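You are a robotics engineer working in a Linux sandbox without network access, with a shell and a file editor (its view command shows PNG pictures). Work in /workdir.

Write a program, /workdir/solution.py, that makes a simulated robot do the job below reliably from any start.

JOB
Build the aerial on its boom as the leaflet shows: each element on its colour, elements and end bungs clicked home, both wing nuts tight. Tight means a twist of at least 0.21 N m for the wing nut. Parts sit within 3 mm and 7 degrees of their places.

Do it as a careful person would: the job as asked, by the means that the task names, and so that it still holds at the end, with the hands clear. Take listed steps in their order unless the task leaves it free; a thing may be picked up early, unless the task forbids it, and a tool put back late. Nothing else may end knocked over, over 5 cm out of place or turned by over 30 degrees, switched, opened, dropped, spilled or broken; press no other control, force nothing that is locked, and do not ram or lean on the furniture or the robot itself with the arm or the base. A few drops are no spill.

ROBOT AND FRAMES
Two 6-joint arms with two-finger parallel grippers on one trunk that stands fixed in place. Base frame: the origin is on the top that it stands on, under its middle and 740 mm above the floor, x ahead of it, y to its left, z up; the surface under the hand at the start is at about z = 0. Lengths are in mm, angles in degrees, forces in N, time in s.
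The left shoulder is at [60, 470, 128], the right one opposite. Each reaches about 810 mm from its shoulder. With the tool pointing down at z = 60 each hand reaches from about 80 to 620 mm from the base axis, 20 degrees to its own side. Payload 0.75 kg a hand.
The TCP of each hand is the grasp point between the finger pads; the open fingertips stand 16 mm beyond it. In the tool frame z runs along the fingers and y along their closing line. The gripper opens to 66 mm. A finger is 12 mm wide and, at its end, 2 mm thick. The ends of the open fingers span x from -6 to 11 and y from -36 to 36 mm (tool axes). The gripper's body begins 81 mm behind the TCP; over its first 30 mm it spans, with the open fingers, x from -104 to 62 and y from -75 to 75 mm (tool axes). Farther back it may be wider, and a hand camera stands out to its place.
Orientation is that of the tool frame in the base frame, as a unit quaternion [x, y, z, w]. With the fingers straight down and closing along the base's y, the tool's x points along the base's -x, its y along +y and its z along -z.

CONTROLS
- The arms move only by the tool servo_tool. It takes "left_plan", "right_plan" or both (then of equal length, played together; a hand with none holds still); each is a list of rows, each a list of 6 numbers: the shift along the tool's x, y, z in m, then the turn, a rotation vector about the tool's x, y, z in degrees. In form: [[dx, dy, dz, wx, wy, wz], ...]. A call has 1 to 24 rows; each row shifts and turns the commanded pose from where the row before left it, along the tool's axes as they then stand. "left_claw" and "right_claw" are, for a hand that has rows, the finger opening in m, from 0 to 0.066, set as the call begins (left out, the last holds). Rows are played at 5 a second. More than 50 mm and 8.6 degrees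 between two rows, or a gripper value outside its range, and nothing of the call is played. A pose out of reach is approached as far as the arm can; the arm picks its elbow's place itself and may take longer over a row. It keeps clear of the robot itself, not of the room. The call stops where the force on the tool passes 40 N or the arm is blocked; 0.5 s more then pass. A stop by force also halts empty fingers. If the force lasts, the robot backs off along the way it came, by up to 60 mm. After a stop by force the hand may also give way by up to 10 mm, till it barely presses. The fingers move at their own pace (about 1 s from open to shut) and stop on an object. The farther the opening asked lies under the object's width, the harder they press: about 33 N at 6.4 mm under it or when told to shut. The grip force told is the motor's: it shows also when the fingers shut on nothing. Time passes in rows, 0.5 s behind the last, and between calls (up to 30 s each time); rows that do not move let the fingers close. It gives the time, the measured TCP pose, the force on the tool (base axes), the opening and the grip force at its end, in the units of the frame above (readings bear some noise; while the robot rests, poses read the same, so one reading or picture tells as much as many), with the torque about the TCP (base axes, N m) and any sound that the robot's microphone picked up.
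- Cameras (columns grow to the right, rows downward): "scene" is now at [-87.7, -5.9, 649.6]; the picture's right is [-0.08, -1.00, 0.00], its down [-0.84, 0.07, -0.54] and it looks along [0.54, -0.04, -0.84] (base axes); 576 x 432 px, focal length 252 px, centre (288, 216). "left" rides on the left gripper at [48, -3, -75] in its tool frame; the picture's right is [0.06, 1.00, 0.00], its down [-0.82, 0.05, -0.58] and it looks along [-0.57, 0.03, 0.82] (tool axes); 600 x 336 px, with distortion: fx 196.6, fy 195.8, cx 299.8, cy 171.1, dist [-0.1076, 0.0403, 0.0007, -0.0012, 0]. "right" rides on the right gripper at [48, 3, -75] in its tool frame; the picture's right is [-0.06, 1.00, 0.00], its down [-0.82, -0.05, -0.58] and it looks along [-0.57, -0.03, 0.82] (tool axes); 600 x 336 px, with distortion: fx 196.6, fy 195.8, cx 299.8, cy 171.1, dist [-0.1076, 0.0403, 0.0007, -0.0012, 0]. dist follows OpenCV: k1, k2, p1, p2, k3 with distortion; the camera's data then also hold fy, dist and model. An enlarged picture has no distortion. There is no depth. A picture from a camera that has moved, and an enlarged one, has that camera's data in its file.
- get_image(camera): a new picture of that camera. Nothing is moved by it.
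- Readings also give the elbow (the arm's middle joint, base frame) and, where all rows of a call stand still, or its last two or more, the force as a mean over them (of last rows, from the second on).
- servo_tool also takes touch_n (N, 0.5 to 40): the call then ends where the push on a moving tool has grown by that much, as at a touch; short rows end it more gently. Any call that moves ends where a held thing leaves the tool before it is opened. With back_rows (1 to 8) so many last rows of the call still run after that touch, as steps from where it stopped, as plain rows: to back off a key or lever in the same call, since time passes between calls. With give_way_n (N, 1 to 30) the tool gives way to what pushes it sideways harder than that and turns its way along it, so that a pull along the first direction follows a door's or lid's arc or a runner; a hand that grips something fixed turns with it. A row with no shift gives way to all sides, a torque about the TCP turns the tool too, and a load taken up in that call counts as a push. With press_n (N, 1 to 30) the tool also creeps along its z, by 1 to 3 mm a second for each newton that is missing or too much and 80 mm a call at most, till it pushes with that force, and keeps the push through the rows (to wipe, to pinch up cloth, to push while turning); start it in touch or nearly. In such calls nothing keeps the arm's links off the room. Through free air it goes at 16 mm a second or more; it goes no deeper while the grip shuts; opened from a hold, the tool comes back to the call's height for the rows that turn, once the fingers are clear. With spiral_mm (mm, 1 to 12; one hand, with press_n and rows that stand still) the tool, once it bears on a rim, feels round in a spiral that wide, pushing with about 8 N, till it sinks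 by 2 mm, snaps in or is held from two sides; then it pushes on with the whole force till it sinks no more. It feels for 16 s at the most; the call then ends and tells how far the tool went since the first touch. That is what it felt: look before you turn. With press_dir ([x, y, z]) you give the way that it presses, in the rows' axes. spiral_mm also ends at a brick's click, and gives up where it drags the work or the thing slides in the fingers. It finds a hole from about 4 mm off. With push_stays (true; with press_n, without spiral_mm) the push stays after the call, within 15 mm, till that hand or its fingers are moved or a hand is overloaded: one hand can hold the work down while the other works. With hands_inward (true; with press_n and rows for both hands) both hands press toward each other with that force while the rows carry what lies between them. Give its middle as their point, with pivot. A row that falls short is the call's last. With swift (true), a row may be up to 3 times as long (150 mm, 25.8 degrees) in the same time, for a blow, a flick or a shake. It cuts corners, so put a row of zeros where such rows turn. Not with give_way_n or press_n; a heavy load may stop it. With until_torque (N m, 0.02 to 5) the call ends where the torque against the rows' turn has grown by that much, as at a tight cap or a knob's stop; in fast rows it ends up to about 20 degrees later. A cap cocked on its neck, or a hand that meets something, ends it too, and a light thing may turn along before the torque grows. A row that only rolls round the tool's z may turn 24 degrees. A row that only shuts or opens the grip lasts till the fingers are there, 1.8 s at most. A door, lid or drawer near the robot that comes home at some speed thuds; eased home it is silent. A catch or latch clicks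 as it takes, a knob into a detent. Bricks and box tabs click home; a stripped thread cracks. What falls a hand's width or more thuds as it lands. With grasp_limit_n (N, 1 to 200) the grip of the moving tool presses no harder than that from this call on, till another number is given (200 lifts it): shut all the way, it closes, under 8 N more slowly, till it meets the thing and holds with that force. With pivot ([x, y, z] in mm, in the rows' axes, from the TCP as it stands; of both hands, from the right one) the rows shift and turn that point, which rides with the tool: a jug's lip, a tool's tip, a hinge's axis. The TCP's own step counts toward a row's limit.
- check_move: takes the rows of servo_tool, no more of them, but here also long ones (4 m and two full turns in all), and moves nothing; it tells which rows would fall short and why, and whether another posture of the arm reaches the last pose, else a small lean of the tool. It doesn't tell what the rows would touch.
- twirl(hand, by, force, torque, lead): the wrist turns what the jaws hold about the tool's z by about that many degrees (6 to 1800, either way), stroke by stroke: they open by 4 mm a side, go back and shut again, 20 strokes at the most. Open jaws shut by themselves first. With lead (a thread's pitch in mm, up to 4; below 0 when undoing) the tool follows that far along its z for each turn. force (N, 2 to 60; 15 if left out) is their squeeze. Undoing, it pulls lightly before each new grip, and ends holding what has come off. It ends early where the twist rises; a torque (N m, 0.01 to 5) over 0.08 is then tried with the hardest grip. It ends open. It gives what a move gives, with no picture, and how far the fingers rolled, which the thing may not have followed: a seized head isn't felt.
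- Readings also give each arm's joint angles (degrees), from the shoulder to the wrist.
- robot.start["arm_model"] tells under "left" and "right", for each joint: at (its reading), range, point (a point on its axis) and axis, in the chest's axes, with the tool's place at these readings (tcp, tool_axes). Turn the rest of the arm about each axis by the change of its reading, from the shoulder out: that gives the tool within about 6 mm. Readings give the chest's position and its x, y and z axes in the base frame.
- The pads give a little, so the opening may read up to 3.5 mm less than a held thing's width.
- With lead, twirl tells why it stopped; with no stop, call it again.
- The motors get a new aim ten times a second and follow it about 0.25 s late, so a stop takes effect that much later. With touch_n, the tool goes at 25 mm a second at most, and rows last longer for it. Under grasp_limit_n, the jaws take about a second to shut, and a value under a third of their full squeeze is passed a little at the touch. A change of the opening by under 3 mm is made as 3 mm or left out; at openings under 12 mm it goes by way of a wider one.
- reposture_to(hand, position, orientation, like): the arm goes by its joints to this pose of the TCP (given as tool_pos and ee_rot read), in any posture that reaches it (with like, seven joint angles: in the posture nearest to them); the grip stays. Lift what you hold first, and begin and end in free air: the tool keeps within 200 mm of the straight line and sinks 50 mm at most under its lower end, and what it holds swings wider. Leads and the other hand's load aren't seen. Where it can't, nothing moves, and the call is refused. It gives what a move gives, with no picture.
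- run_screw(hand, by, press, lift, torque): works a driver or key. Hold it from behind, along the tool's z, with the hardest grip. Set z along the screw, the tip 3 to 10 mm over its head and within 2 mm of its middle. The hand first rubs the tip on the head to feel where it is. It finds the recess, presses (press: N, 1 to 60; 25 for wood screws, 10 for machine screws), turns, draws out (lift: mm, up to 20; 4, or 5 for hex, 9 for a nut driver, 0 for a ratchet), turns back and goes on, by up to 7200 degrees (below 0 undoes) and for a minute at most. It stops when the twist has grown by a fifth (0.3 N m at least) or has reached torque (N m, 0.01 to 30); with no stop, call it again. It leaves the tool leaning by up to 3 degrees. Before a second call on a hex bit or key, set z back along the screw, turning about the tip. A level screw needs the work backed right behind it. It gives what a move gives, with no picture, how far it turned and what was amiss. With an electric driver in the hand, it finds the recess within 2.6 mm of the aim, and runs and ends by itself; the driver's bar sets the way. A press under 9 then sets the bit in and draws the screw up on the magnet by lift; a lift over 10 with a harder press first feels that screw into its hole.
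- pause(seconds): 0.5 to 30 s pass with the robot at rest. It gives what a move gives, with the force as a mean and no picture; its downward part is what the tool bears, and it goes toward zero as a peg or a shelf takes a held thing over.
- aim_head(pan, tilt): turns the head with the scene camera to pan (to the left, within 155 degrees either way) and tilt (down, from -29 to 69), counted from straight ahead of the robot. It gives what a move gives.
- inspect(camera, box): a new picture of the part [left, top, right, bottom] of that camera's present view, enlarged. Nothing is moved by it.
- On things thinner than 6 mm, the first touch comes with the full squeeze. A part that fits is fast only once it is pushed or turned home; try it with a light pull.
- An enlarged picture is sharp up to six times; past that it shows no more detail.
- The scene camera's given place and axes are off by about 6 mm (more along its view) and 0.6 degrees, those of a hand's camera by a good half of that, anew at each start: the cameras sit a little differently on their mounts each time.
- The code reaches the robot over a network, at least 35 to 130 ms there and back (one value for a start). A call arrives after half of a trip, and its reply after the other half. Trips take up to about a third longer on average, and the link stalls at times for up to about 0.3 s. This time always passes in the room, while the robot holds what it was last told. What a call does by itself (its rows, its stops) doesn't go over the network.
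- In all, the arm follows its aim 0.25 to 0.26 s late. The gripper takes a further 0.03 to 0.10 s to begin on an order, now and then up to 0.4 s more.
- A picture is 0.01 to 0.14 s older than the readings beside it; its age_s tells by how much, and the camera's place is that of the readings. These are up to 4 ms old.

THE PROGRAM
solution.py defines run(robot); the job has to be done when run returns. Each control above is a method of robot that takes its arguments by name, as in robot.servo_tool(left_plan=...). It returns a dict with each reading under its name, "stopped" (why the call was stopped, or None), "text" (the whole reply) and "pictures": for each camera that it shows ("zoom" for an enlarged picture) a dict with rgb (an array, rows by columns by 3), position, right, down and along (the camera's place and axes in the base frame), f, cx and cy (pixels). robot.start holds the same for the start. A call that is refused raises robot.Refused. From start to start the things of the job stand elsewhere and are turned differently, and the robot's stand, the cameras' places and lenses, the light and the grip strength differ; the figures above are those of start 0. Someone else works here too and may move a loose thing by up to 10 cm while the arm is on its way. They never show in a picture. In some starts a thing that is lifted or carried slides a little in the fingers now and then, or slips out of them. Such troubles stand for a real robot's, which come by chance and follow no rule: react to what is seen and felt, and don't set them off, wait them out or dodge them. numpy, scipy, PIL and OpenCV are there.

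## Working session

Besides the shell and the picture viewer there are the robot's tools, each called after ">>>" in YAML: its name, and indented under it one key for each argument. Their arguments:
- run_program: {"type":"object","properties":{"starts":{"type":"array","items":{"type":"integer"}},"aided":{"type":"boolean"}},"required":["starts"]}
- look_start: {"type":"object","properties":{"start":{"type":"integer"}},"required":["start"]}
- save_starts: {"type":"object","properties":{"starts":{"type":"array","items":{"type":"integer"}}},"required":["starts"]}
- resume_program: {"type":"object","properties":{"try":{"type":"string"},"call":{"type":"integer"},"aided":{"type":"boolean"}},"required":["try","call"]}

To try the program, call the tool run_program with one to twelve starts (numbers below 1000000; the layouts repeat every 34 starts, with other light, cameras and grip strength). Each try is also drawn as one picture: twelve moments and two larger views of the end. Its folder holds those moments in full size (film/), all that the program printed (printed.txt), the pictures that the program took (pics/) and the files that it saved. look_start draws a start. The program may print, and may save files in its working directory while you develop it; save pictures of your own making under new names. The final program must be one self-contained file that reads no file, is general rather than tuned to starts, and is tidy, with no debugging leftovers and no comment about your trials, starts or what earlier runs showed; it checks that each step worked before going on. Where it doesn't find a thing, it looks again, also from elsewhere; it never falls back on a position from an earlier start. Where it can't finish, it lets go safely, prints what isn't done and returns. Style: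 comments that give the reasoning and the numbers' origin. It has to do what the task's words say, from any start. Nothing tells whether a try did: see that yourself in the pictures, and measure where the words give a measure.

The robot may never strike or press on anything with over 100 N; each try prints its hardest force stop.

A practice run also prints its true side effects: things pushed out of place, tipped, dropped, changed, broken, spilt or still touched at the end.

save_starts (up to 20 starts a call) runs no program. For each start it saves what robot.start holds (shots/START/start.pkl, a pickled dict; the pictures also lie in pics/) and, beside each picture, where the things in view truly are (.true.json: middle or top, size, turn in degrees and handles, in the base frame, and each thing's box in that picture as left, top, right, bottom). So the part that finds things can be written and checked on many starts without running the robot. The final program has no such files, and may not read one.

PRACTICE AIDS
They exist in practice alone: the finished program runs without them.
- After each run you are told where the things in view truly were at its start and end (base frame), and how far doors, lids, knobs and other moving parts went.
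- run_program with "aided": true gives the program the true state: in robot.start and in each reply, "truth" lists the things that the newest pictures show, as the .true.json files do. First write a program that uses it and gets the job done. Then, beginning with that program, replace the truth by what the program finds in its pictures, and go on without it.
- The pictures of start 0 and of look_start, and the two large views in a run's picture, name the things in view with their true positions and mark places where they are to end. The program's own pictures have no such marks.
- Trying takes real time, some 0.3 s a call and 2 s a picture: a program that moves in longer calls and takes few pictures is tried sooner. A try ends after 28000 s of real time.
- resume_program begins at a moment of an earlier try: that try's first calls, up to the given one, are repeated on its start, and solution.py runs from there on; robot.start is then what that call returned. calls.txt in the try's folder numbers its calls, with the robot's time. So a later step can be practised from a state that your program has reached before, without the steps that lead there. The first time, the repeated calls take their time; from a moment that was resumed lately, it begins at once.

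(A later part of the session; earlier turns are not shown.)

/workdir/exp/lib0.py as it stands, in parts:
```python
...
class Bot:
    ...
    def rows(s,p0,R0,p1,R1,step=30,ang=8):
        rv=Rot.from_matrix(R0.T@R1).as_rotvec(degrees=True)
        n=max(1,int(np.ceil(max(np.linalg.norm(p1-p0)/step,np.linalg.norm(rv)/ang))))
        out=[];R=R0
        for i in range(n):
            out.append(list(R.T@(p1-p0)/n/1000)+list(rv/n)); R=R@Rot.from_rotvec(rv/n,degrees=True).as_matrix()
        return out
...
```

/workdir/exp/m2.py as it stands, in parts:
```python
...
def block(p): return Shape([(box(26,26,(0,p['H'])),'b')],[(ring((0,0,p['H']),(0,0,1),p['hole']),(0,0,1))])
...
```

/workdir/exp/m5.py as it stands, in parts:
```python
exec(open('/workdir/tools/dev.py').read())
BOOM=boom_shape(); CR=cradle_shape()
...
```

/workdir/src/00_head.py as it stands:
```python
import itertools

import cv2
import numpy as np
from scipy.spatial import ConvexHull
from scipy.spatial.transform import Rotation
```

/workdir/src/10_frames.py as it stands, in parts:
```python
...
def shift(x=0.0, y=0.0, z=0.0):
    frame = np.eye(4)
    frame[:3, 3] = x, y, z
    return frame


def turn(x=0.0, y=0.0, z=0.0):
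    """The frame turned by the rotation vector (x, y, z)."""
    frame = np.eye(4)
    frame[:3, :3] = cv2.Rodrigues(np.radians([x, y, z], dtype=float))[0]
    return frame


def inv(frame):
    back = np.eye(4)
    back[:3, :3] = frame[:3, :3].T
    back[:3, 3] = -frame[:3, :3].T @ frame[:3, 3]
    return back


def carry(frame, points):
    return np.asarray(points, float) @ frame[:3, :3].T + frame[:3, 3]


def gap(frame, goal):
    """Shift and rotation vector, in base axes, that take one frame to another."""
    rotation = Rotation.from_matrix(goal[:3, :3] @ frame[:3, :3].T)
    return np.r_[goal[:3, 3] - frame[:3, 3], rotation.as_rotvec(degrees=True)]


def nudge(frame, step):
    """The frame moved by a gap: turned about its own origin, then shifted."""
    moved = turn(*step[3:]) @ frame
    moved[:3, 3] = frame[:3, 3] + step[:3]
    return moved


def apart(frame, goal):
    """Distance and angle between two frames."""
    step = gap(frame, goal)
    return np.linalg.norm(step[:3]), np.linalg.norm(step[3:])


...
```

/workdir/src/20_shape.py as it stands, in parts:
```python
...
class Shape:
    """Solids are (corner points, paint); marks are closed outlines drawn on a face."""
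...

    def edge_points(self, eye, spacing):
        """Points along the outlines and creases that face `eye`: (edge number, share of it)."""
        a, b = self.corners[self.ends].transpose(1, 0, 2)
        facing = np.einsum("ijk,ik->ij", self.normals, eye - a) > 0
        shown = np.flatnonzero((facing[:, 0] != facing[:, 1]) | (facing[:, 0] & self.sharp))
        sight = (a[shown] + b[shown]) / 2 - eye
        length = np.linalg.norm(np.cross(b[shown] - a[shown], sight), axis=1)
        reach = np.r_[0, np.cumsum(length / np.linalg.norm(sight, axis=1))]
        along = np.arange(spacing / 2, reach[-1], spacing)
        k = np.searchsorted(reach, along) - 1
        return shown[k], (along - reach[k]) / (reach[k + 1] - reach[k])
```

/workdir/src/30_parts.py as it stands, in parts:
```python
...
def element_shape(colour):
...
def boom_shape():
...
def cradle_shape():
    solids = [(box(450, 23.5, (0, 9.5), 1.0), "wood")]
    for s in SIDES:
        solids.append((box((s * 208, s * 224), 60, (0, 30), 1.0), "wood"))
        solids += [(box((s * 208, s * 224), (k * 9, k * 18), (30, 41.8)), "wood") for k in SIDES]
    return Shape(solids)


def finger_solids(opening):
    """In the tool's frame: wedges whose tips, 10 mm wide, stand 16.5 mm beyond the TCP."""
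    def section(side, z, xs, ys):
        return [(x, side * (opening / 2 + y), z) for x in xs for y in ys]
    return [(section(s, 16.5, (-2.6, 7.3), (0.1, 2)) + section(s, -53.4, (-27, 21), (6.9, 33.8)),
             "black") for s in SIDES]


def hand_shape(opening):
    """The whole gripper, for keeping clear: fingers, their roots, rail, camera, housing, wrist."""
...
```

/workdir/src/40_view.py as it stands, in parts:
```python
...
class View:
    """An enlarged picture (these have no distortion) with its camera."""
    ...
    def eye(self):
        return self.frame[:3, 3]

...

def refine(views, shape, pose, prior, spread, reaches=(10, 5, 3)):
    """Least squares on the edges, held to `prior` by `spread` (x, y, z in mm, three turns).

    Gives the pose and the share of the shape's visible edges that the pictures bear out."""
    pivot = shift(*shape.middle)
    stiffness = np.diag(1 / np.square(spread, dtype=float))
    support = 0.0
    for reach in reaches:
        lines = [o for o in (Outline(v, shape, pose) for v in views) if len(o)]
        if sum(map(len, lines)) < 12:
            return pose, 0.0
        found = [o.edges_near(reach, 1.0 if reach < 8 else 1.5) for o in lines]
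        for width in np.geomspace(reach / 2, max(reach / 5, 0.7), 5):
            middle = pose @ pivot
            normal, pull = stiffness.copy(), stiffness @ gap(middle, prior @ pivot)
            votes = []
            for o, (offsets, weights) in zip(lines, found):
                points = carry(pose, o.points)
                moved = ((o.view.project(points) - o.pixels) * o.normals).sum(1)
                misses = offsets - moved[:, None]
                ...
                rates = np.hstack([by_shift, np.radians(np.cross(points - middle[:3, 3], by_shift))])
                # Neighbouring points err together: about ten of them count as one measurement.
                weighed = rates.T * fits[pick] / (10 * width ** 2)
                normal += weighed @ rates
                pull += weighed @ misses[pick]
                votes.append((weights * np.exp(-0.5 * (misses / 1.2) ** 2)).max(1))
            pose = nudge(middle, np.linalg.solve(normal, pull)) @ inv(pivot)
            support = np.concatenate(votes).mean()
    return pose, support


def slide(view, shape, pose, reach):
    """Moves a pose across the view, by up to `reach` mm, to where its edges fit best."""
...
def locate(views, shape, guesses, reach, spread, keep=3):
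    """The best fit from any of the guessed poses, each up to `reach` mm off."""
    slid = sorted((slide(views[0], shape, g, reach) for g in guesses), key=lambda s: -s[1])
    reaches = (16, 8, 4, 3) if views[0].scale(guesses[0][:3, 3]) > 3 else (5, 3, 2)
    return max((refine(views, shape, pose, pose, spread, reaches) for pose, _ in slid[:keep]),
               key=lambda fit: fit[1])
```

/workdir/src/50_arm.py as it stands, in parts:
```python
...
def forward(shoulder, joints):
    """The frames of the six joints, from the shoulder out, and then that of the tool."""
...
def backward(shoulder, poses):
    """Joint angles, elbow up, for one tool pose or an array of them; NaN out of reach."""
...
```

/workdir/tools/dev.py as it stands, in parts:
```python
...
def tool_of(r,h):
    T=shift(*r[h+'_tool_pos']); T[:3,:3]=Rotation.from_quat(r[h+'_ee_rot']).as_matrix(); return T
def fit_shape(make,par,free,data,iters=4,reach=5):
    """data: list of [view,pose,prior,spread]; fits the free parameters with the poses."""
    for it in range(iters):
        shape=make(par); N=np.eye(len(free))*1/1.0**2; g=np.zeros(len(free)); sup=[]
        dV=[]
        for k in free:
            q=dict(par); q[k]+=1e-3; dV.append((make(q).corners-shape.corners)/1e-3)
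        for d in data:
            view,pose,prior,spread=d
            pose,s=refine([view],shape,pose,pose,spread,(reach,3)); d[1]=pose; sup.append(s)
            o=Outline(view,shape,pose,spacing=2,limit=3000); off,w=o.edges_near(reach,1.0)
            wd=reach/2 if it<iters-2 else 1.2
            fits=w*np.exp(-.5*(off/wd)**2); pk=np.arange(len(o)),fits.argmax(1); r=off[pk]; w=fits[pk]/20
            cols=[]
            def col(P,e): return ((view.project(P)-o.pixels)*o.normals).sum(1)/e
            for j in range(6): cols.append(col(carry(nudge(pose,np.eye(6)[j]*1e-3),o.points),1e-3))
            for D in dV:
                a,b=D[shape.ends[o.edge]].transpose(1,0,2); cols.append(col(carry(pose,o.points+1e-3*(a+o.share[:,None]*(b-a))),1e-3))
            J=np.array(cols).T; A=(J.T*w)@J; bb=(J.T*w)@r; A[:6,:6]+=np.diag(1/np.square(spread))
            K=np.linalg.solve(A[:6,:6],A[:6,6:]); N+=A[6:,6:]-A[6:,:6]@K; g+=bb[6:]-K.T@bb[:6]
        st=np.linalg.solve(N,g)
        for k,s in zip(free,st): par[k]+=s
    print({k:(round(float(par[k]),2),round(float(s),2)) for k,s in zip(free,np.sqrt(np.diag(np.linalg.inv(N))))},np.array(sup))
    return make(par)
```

```bash
cd /workdir && python3 - <<'EOF'
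import re
s=open('src/40_view.py').read()
s=s.replace('''def refine(views, shape, pose, prior, spread, reaches=(10, 5, 3)):
    """Least squares on the edges, held to `prior` by `spread` (x, y, z in mm, three turns).

    Gives the pose and the share of the shape's visible edges that the pictures bear out."""
    pivot = shift(*shape.middle)
    stiffness = np.diag(1 / np.square(spread, dtype=float))
''','''# `support` is the share of the shape's visible edges that the pictures bear out; `weight` is what
# the pictures alone tell of the pose of its middle, as an inverse covariance.
Fit = collections.namedtuple("Fit", "pose support weight")


def refine(views, shape, pose, prior, spread, reaches=(10, 5, 3)):
    """Least squares on the edges, held to `prior` by `spread`: six deviations or a covariance."""
    pivot = shift(*shape.middle)
    stiffness = np.linalg.inv(spread if np.ndim(spread) == 2 else np.diag(np.square(spread)))
''')
s=s.replace("            return pose, 0.0\n        found","            return Fit(pose, 0.0, np.zeros((6, 6)))\n        found")
s=s.replace("    return pose, support\n","    return Fit(pose, support, normal - stiffness)\n")
s=s.replace("key=lambda fit: fit[1])","key=lambda fit: fit.support)")
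open('src/40_view.py','w').write(s)
s=open('src/00_head.py').read().replace("import itertools","import collections\nimport itertools"); open('src/00_head.py','w').write(s)
s=open('tools/dev.py').read().replace("pose,s=refine([view],shape,pose,pose,spread,(reach,3))","pose,s,_=refine([view],shape,pose,pose,spread,(reach,3))"); open('tools/dev.py','w').write(s)
EOF
cat > exp/m6.py <<'EOF'
exec(open('/workdir/tools/dev.py').read())
b,c=boom_shape(),cradle_shape()
BOTH=Shape(list(zip(b.solids+c.solids,b.paints+c.paints)))
def skew(v): return np.array([[0,-v[2],v[1]],[v[2],0,-v[0]],[-v[1],v[0],0]])
def design(sh,q):
    F=forward(sh,q); p=F[-1][:3,3]; ax=[2,1,1,2,1,2]
    J=np.array([np.r_[np.radians(np.cross(f[:3,a],p-f[:3,3])),f[:3,a]] for f,a in zip(F,ax)]).T
    # gravity torque: masses at elbow, wrist, hand
    pts=[(F[2][:3,3],1,.9),(F[3][:3,3],2,.7),(carry(F[5],(0,0,100)),5,.9)]
    tau=np.array([sum(m*9.81*np.cross((x-f[:3,3])/1000,[0,0,-1])@f[:3,a] for x,last,m in pts if k<=last) for k,(f,a) in enumerate(zip(F,ax))])
    R=F[-1][:3,:3]; Z=np.zeros((3,3))
    base=np.vstack([np.eye(3),Z]); tilt=np.vstack([-np.radians(skew(p-sh)),np.eye(3)])[:,:2]
    tool=np.block([[R,Z],[Z,R]])
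    return np.c_[J,base,tilt,(J*tau)[:,1:5],tool]
NAMES='q1 q2 q3 q4 q5 q6 bx by bz tx ty g2 g3 g4 g5 x y z rx ry rz'.split()
def load(run):
    L,boom,start=pickle.load(open(f'/workdir/runs/{run}/log.pkl','rb')); out={}
    for side in('left','right'):
        nominal=inv(tool_of(start,side))@View(start['pictures'][side]).frame; nominal[:3,3]=47.97,(-2.87 if side=='left' else 2.87),-74.68
        ms=[]
        for tag,s,z,read,w,F in L:
            if s!=side or tag!='finger': continue
            v=View(z); v.frame=nominal.copy(); sh=Shape(finger_solids(w))
            T,sup,_=max((refine([v],sh,slide(v,sh,shift(*(np.array([-.57,0,.82])*k)),8)[0],np.eye(4),[4,4,4,.3,.3,.3],(16,8,4,3)) for k in(-5,0,5)),key=lambda a:a[1])
            ms.append(gap(np.eye(4),T))
        mount=inv(nudge(np.eye(4),np.mean(ms,0)))@nominal; print(side,np.mean(ms,0))
        D=[]; sh=np.array([60,470 if side=='left' else -470,128.1])
        for tag,s,z,read,w,F in L:
            if s!=side or tag=='finger': continue
            v=View(z); r=v.frame@inv(nominal); q=backward(sh,r)
            if np.isfinite(q).all(): D.append(dict(tag=tag,v=v,read=r,w=w,q=q,A=design(sh,q)))
        out[side]=(mount,D)
    return boom,out
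def see(d,mount,x,boom,wide,shape=BOTH):
    tool=nudge(d['read'],d['A']@x)
    v=d['v']; v.frame=tool@mount; v.blockers=[(Shape(finger_solids(d['w'])),tool,1.5)]
    c=tool[:3,3]
    if wide:
        g=[shift(*c)@turn(z=a)@shift(*-c)@boom for a in(-4.5,-3,-1.5,0,1.5,3,4.5)]
        f=locate([v],shape,g,18,[10,10,10,3,3,3])
    else: f=refine([v],shape,boom,boom,[4,4,4,1,1,1],(10,5,3))
    d['fit']=f; d['tool']=tool; d['e']=gap(d['read'],boom@inv(f.pose)@tool)
    G=-np.eye(6); G[:3,3:]=np.radians(skew(carry(f.pose,shape.middle)-c))
    W=G.T@f.weight@G; d['W']=np.linalg.inv(np.linalg.inv(W+1e-6*np.eye(6))+np.diag([.3,.3,.3,.1,.1,.1])**2)
def solve(D,sig):
    x=np.zeros(len(sig)); w=np.ones(len(D))
    for it in range(8):
        N=np.diag(1/np.square(sig)); g=0
        for d,k in zip(D,w): N=N+k*d['A'].T@d['W']@d['A']; g=g+k*d['A'].T@d['W']@d['e']
        x=np.linalg.solve(N,g); r=np.array([d['e']-d['A']@x for d in D]); chi=np.array([a@d['W']@a for a,d in zip(r,D)])
        w=1/(1+chi/20)*np.array([d['fit'].support>.45 for d in D])
    return x,r,chi,np.sqrt(np.diag(np.linalg.inv(N)))
FULL=np.array([2,2,2,3,3,3,3,3,3,.5,.5,.3,.3,1,1,1,1,1,.4,.4,.4])
if __name__=='__main__':
  R={}
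  for run in('012_start16','012_start17'):
    boom,out=load(run)
    for side,(mount,D) in out.items():
        x=np.zeros(21)
        for d in D: see(d,mount,x,boom,True)
        for it in range(2):
            x=solve(D,FULL)[0]
            for d in D: see(d,mount,x,boom,False)
        for d in D: d['v'].slopes={}; d['v'].blockers=[]
        R[run,side]=(boom,mount,D)
  pickle.dump(R,open('/workdir/exp/m6.pkl','wb'))
EOF
time python3 exp/m6.py && cat > exp/m7.py <<'EOF'
exec(open('/workdir/exp/m6.py').read().split("if __name__")[0])
R=pickle.load(open('/workdir/exp/m6.pkl','rb'))
for k,(boom,mount,D) in R.items():
    print(k,'support',np.percentile([d['fit'].support for d in D],[10,50,90]))
    for name,off in (('full',[]),('nograv',range(11,15)),('joints+base',range(9,21)),('joints+tool',range(6,15)),('joints',range(6,21))):
        sig=FULL.copy(); sig[list(off)]=1e-4
        x,r,chi,s=solve(D,sig); ok=np.array([d['fit'].support>.5 for d in D])
        print('  ',name.ljust(12),'chi',np.median(chi[ok]).round(1),'mad',1.5*np.median(abs(r[ok]),0),x)
        if name=='full': print(' '*60,s)
EOF
python3 exp/m7.py
```

```text
left [ 0.25  0.17 -1.8   0.17 -0.17  0.13]
right [ 1.72 -2.32  3.25 -0.01  0.27 -0.06]
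left [-1.89  0.4   3.37  0.03  0.11  0.2 ]
right [ 0.43  1.11 -0.35 -0.02  0.15 -0.28]
('012_start16', 'left') support [0.6  0.67 0.72]
   full         chi 4.8 mad [0.68 1.1  1.02 0.29 0.34 0.09] [ 0.19 -0.09 -0.18 -0.85 -0.02  4.62  3.02  0.64 -1.28 -0.59 -0.   -0.01  0.16  0.36 -0.02  0.89 -0.43  0.05  0.06  0.02  0.08]
                                                             [0.05 0.34 0.36 0.03 0.06 0.4  0.5  0.36 0.83 0.2  0.16 0.01 0.07 0.14 0.12 0.09 0.08 0.45 0.04 0.04 0.4 ]
   nograv       chi 5.0 mad [0.66 1.16 0.95 0.3  0.35 0.08] [ 0.23 -0.64  0.5  -0.84  0.04  4.66  2.73  0.32 -2.37 -0.27  0.25 -0.    0.    0.   -0.    0.83 -0.43 -0.78  0.06  0.08  0.08]
   joints+base  chi 13.7 mad [1.45 1.19 0.9  0.27 0.54 0.12] [ 0.1  -0.69  0.56 -0.97 -0.12  4.63  3.09  1.36 -2.   -0.    0.    0.    0.    0.    0.    0.   -0.   -0.    0.    0.    0.  ]
   joints+tool  chi 7.8 mad [0.95 1.14 1.12 0.2  0.42 0.1 ] [ 0.48 -0.32  0.18 -0.97 -0.01  4.9   0.    0.   -0.   -0.    0.   -0.    0.   -0.    0.    1.03 -0.47  0.    0.19  0.01  0.09]
   joints       chi 18.7 mad [1.35 1.69 0.79 0.23 0.57 0.15] [ 0.41 -0.31  0.3  -0.9  -0.13  4.9   0.    0.   -0.   -0.    0.   -0.    0.    0.    0.    0.   -0.   -0.    0.    0.    0.  ]
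('012_start16', 'right') support [0.68 0.72 0.79]
   full         chi 3.3 mad [0.72 0.49 0.58 0.28 0.4  0.11] [ 0.89  0.42  0.13 -3.19  0.42 -0.17  1.93  4.06  5.3  -0.12 -0.2  -0.02  0.04  0.49  0.57  1.82 -0.17  0.99  0.16 -0.11 -0.  ]
                                                             [0.05 0.33 0.33 0.04 0.06 0.4  0.51 0.31 0.84 0.19 0.15 0.01 0.07 0.14 0.12 0.09 0.08 0.42 0.04 0.04 0.4 ]
   nograv       chi 3.5 mad [0.7  0.57 0.64 0.32 0.38 0.09] [ 0.91 -0.35  0.31 -3.18  0.58 -0.16  2.46  4.47  2.19 -0.48  0.07 -0.    0.    0.    0.    1.75 -0.21 -0.74  0.13 -0.03 -0.  ]
   joints+base  chi 28.0 mad [1.8  2.13 1.6  0.23 0.37 0.09] [ 0.5   0.56 -0.11 -3.32  0.49 -0.53 -2.09  5.43  3.93 -0.   -0.    0.    0.    0.    0.    0.   -0.   -0.    0.    0.   -0.  ]
   joints+tool  chi 14.1 mad [1.27 1.36 0.72 0.43 0.41 0.12] [ 1.02  0.45 -0.8  -3.25  0.82 -0.09  0.    0.    0.   -0.   -0.   -0.   -0.   -0.    0.    2.03  0.2  -0.61  0.26 -0.11 -0.  ]
   joints       chi 47.3 mad [2.11 1.95 1.69 0.57 0.46 0.14] [ 1.02  0.43 -0.67 -3.21  0.74 -0.13  0.    0.    0.   -0.   -0.   -0.    0.    0.    0.    0.   -0.   -0.    0.    0.   -0.  ]
('012_start17', 'left') support [0.57 0.68 0.72]
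   full         chi 4.3 mad [0.91 1.26 0.93 0.28 0.46 0.1 ] [ 0.01  0.75 -0.05 -0.29 -0.14 -0.18 -0.36  1.58 -3.74 -0.71 -0.22  0.01 -0.08 -0.43 -0.35  0.07 -0.16 -2.57  0.2   0.56 -0.  ]
                                                             [0.06 0.37 0.34 0.03 0.05 0.4  0.52 0.36 0.84 0.24 0.17 0.01 0.07 0.14 0.13 0.1  0.08 0.45 0.04 0.04 0.4 ]
   nograv       chi 4.4 mad [0.95 1.42 0.98 0.31 0.54 0.1 ] [ 0.01  1.27 -0.37 -0.28 -0.27 -0.17 -0.58  1.91 -1.93 -1.1  -0.44 -0.   -0.   -0.   -0.    0.15 -0.18 -1.22  0.18  0.49 -0.  ]
   joints+base  chi 15.4 mad [1.17 1.27 1.21 0.37 0.57 0.11] [-0.19  0.09 -0.19 -0.35 -0.43 -0.36  0.66  2.72 -0.58 -0.    0.   -0.    0.    0.    0.    0.   -0.   -0.    0.    0.   -0.  ]
   joints+tool  chi 8.5 mad [1.11 0.81 0.9  0.29 0.53 0.13] [ 0.08  0.03 -0.03 -0.41 -0.25 -0.14 -0.    0.   -0.   -0.    0.    0.   -0.    0.   -0.    0.5  -0.06 -0.68  0.31  0.34 -0.  ]
   joints       chi 16.9 mad [1.03 1.19 0.94 0.44 0.62 0.19] [-0.   -0.06  0.14 -0.35 -0.43 -0.24 -0.    0.   -0.   -0.    0.    0.    0.    0.    0.    0.   -0.   -0.    0.    0.   -0.  ]
('012_start17', 'right') support [0.65 0.74 0.83]
   full         chi 6.1 mad [0.77 0.52 0.45 0.27 0.52 0.07] [ 0.14  0.23  0.74 -0.43 -2.96  1.29 -9.44  0.66  1.12  0.09 -0.31  0.03 -0.12 -0.11  0.08  0.45  0.02 -0.81  0.04  0.29  0.02]
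                                                             [0.04 0.26 0.26 0.03 0.05 0.4  0.45 0.23 0.71 0.12 0.13 0.01 0.06 0.12 0.12 0.08 0.07 0.37 0.03 0.04 0.4 ]
   nograv       chi 6.4 mad [0.73 0.55 0.46 0.27 0.46 0.07] [  0.12   0.76   0.09  -0.41  -3.01   1.27 -10.     0.37   2.14   0.15  -0.44   0.    -0.     0.     0.     0.47   0.03  -0.43   0.03   0.29   0.02]
   joints+base  chi 12.0 mad [0.91 0.91 0.69 0.18 0.6  0.08] [  0.04   0.64  -0.09  -0.5   -3.09   1.25 -11.27   0.06   3.59  -0.    -0.     0.     0.     0.     0.     0.    -0.    -0.     0.     0.     0.  ]
   joints+tool  chi 18.3 mad [1.18 0.73 0.81 0.39 0.99 0.08] [ 0.94 -0.72  1.67 -0.32 -3.19  2.04 -0.   -0.    0.   -0.   -0.    0.    0.    0.   -0.    0.71 -0.07 -3.    0.22  0.18  0.04]
   joints       chi 37.9 mad [1.42 1.78 1.71 0.13 0.92 0.09] [ 0.95 -1.04  1.67 -0.36 -3.08  2.09 -0.   -0.    0.   -0.   -0.    0.    0.    0.   -0.    0.   -0.   -0.    0.    0.    0.  ]
real	1m46.860s
user	3m15.511s
sys	0m8.688s
```

```bash
cd /workdir
cat > src/50_arm.py <<'EOF'


# ---------------------------------------------------------------------------------------------
# An arm: its kinematics, its camera, and moves that allow for the friction in its joints
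# ---------------------------------------------------------------------------------------------

# Links from robot.start["arm_model"]; the upper arm is cranked by 59.55 mm at the elbow.
UPPER_ARM, FOREARM, WRIST_TO_TCP = np.array([59.55, 0, 300]), 300.0, 199.7
# Its joint ranges, less a few degrees for corrections. The elbow stays 10 degrees from straight
# and the wrist's pitch 15 degrees from its singularity.
JOINT_LOW = np.array([-170, -99, 21, -170, 15, -171])
JOINT_HIGH = np.array([170, 66, 170, 170, 121, 171])
# A joint trails its aim by about this much before it moves, in degrees. It is set a little under
# what was measured: too little only costs another step, too much would make the joint hunt.
DEAD_BAND = np.array([0.1, 0.7, 0.25, 0.1, 0.13, 0.12])
STILL = [0.0] * 6


def forward(joints):
    """The tool's pose in the shoulder's frame."""
    return (turn(z=joints[0]) @ turn(y=joints[1]) @ shift(*UPPER_ARM) @ turn(y=joints[2])
            @ shift(z=FOREARM) @ turn(z=joints[3]) @ turn(y=joints[4]) @ turn(z=joints[5])
            @ shift(z=WRIST_TO_TCP))


def backward(poses):
    """Joint angles, elbow up, for one such pose or an array of them; NaN out of reach."""
    x, y, z = np.moveaxis(poses[..., :3, 3] - WRIST_TO_TCP * poses[..., :3, 2], -1, 0)
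    upper, crank = np.linalg.norm(UPPER_ARM), np.arctan2(UPPER_ARM[0], UPPER_ARM[2])
    cosine = (x * x + y * y + z * z - upper ** 2 - FOREARM ** 2) / (2 * upper * FOREARM)
    bend = np.arccos(np.where(abs(cosine) < 1, cosine, np.nan))
    swing = np.arctan2(y, x)
    lean = (np.arctan2(np.hypot(x, y), z)
            - np.arctan2(FOREARM * np.sin(bend), upper + FOREARM * np.cos(bend)))
    # The tool's axes as the forearm sees them give the wrist's three angles.
    ahead, left, up = np.moveaxis(poses[..., :3, :3], -2, 0)
    c, s, cp, sp = (f(a)[..., None] for a in (swing, lean + bend) for f in (np.cos, np.sin))
    ahead, left = c * ahead + s * left, c * left - s * ahead
    ahead, up = cp * ahead - sp * up, sp * ahead + cp * up
    return np.degrees(np.stack([swing, lean - crank, bend + crank,
                                np.arctan2(left[..., 2], ahead[..., 2]),
                                np.arccos(np.clip(up[..., 2], -1, 1)),
                                np.arctan2(up[..., 1], -up[..., 0])], -1))


def leeway(joints):
    """Degrees left to the nearest joint limit; negative for a pose that can't be taken."""
    return np.nan_to_num(np.minimum(joints - JOINT_LOW, JOINT_HIGH - joints).min(-1), nan=-1.0)


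def row_between(start, end):
    step = gap(np.eye(4), inv(start) @ end)
    return [float(v) for v in np.r_[step[:3] / 1000, step[3:]]]


class Trouble(Exception):
    """A step did not go as planned."""


class Arm:
    """`pose` is where the tool truly is: the readings, corrected by 18 calibrated `errors`
    (the joints' zeros, the shoulder's frame and the tool's frame)."""

    def __init__(self, robot, side):
        self.robot, self.side = robot, side
        self.sign = 1 if side == "left" else -1
        self.shoulder = shift(60, 470 * self.sign, 128.1)
        self.errors = np.zeros(18)
        self.held = None                            # the part in the fingers
        self.grip = None                            # and its pose in the tool's frame
        # The camera's place is reported for its nominal mount. Unlike the tool's position it
        # carries no bias, which is how that bias is found.
        self.bias = np.zeros(3)
        self.note(robot.start)
        camera = View(robot.start["pictures"][side]).frame
        self.nominal = inv(self.read) @ camera
        self.nominal[:3, 3] = 48.0, -2.9 * self.sign, -74.7
        self.bias = (self.read @ self.nominal - camera)[:3, 3]
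        self.mount = self.nominal
        self.note(robot.start)

    def note(self, reply):
        self.reply = reply
        self.read = shift(*reply[self.side + "_tool_pos"] - self.bias)
        self.read[:3, :3] = Rotation.from_quat(reply[self.side + "_ee_rot"]).as_matrix()
        self.joints = backward(inv(self.shoulder) @ self.read)
        self.opening = reply[self.side + "_gripper_width"]
        return reply

    def pose_at(self, joints, errors=None):
        errors = self.errors if errors is None else errors
        return (nudge(self.shoulder, errors[6:12]) @ forward(joints + errors[:6])
                @ nudge(np.eye(4), errors[12:]))

    def joints_for(self, poses):
        return backward(inv(nudge(self.shoulder, self.errors[6:12])) @ poses
                        @ inv(nudge(np.eye(4), self.errors[12:]))) - self.errors[:6]

    @property
    def pose(self):
        return self.pose_at(self.joints)

    def play(self, rows, opening=None, **options):
        """Plays any number of rows; gives why it was stopped, or None."""
        if opening is not None:
            options[self.side + "_claw"] = float(np.clip(opening, 0, 66)) / 1000
        for k in range(0, len(rows), 24):
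            options[self.side + "_plan"] = rows[k:k + 24]
            if self.note(self.robot.servo_tool(**options))["stopped"]:
                return self.reply["stopped"]
        return None

    def follow(self, path, **options):
        """Runs through joint angles, each aim set ahead of its joint by the dead band.

        The last row takes that lead away again, or the arm would creep on while it rests."""
        joints, lead, aims = self.joints, np.zeros(6), [self.joints]
        for onward in path:
            lead = np.clip(lead + (onward - joints) / 0.15, -1, 1)
            joints = onward
            aims.append(joints + lead * DEAD_BAND)
        poses = [forward(aim) for aim in aims + [aims[-1], aims[-1], joints]]
        return self.play([row_between(a, b) for a, b in zip(poses, poses[1:])], **options)

    def line(self, start, goal, stride=24.0):
        """Joint angles along a straight line. With the leads a row stays under the 50 mm and
        8.6 degrees that are allowed."""
        step, (distance, angle) = gap(start, goal), apart(start, goal)
        count = int(max(distance / stride, angle / 5)) + 1
        return [self.joints_for(nudge(start, step * (k + 1) / count)) for k in range(count)]

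    @staticmethod
    def sweep(start, goal):
        """Joint angles that change evenly, which keeps the wrist within its range."""
        fine = [forward(joints) for joints in np.linspace(start, goal, 13)]
        steps = np.array([apart(a, b) for a, b in zip(fine, fine[1:])])
        return list(np.linspace(start, goal, int(12 * (steps / (26, 5.5)).max()) + 2)[1:])

    def run_path(self, path, **options):
        if not np.isfinite(path).all() or leeway(np.array(path)).min() < -4:
            raise Trouble("out of reach")
        stopped = self.follow(path, **options)
        if stopped:
            raise Trouble(stopped)

    def move(self, goal, stride=24.0, **options):
        self.run_path(self.line(self.pose, goal, stride), **options)

    def settle(self, goal, across=0.6, height=1.2):
        """Each correction scatters by about 0.7 mm, so it is repeated till one lands close."""
        for attempt in range(10):
            miss, slack = gap(self.pose, goal), 1 + attempt / 10
            if (np.hypot(*miss[:2]) < across * slack and abs(miss[2]) < height * slack
                    and np.linalg.norm(miss[3:]) < across * slack + 0.2):
                return
            self.move(goal, 8.0)

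    def open_to(self, opening, **options):
        self.play([STILL] * 7, opening, **options)      # the fingers need up to 1.4 s

    def picture(self, box):
        """An enlarged picture, with its camera put where it truly is."""
        box = [int(round(edge)) for edge in box]
        view = View(self.robot.inspect(camera=self.side, box=box)["pictures"]["zoom"])
        view.joints = backward(inv(self.shoulder) @ view.frame @ inv(self.nominal))
        view.tool = self.pose_at(view.joints)
        view.frame = view.tool @ self.mount
        return view

    def picture_of(self, points):
        """The closest picture that takes in these points."""
        lens = self.robot.start["pictures"][self.side]
        local = carry(inv(self.pose @ self.mount), points)
        local = local[local[:, 2] > 20]
        flat = local[:, :2] / local[:, 2:]
        squares = np.minimum((flat ** 2).sum(1, keepdims=True), 2.0)
        flat = flat * (1 + lens["dist"][0] * squares + lens["dist"][1] * squares ** 2)
        size = np.array(lens["rgb"].shape[1::-1])
        pixels = np.clip(flat * lens["f"] + (lens["cx"], lens["cy"]), 0, size)
        half = size / 2 * np.clip((np.ptp(pixels, axis=0) / size).max(), 1 / 5, 3 / 4)
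        centre = np.clip((pixels.min(0) + pixels.max(0)) / 2, half, size - half)
        return self.picture(np.r_[centre - half, centre + half])

    def calibrate_mount(self):
        """The fingers show where the camera sits: it may be 8 mm off, mostly along its view."""
        steps = []
        for opening in (40, 66):
            self.open_to(opening)
            view, fingers = self.picture((150, 84, 450, 252)), Shape(finger_solids(self.opening))
            view.frame = self.nominal
            guesses = [slide(view, fingers, shift(*depth * view.frame[:3, 2]), 8)[0]
                       for depth in (-5, 0, 5)]
            fit = max((refine([view], fingers, guess, np.eye(4), (4, 4, 4, .3, .3, .3),
                              (16, 8, 4, 3)) for guess in guesses), key=lambda fit: fit.support)
            steps.append(gap(np.eye(4), fit.pose))
        self.mount = inv(nudge(np.eye(4), np.mean(steps, 0))) @ self.nominal
EOF
python3 - <<'EOF'
s=open('/workdir/src/20_shape.py').read()
s=s.replace('''    def edge_points(self''','''    def cloud(self, spacing):
        """Points over the whole surface, about `spacing` apart."""
        points = []
        for solid in self.solids:
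            for a, b, c in solid[ConvexHull(solid).simplices]:
                count = int(np.linalg.norm([b - a, c - b, a - c], axis=1).max() / spacing) + 2
                u, v = np.array(np.triu_indices(count + 1))[..., None] / count
                points.append(a + v * (b - a) + u * (c - b))
        points = np.vstack(points)
        return points[np.unique((points / spacing).round(), axis=0, return_index=True)[1]]

    def edge_points(self''')
open('/workdir/src/20_shape.py','w').write(s)
EOF
python3 - <<'EOF'
exec(open('/workdir/tools/dev.py').read())
for f in (lambda:element_shape('red'),nut_shape,bung_shape,dipole_shape,reflector_shape,boom_shape,cradle_shape):
    t=time.time(); s=f(); t1=time.time(); c=s.cloud(3); print(len(s.planes),len(s.ends),len(c),round(t1-t,2),round(time.time()-t1,2))
t=time.time(); h=hand_shape(40); print(len(h.planes),time.time()-t)
EOF
```

```text
288 598 821 0.01 0.07
42 124 178 0.0 0.01
120 224 251 0.01 0.01
350 820 1552 0.02 0.21
290 688 3255 0.02 0.4
346 768 3744 0.02 0.51
354 660 4996 0.02 0.47
259 0.012853145599365234
```

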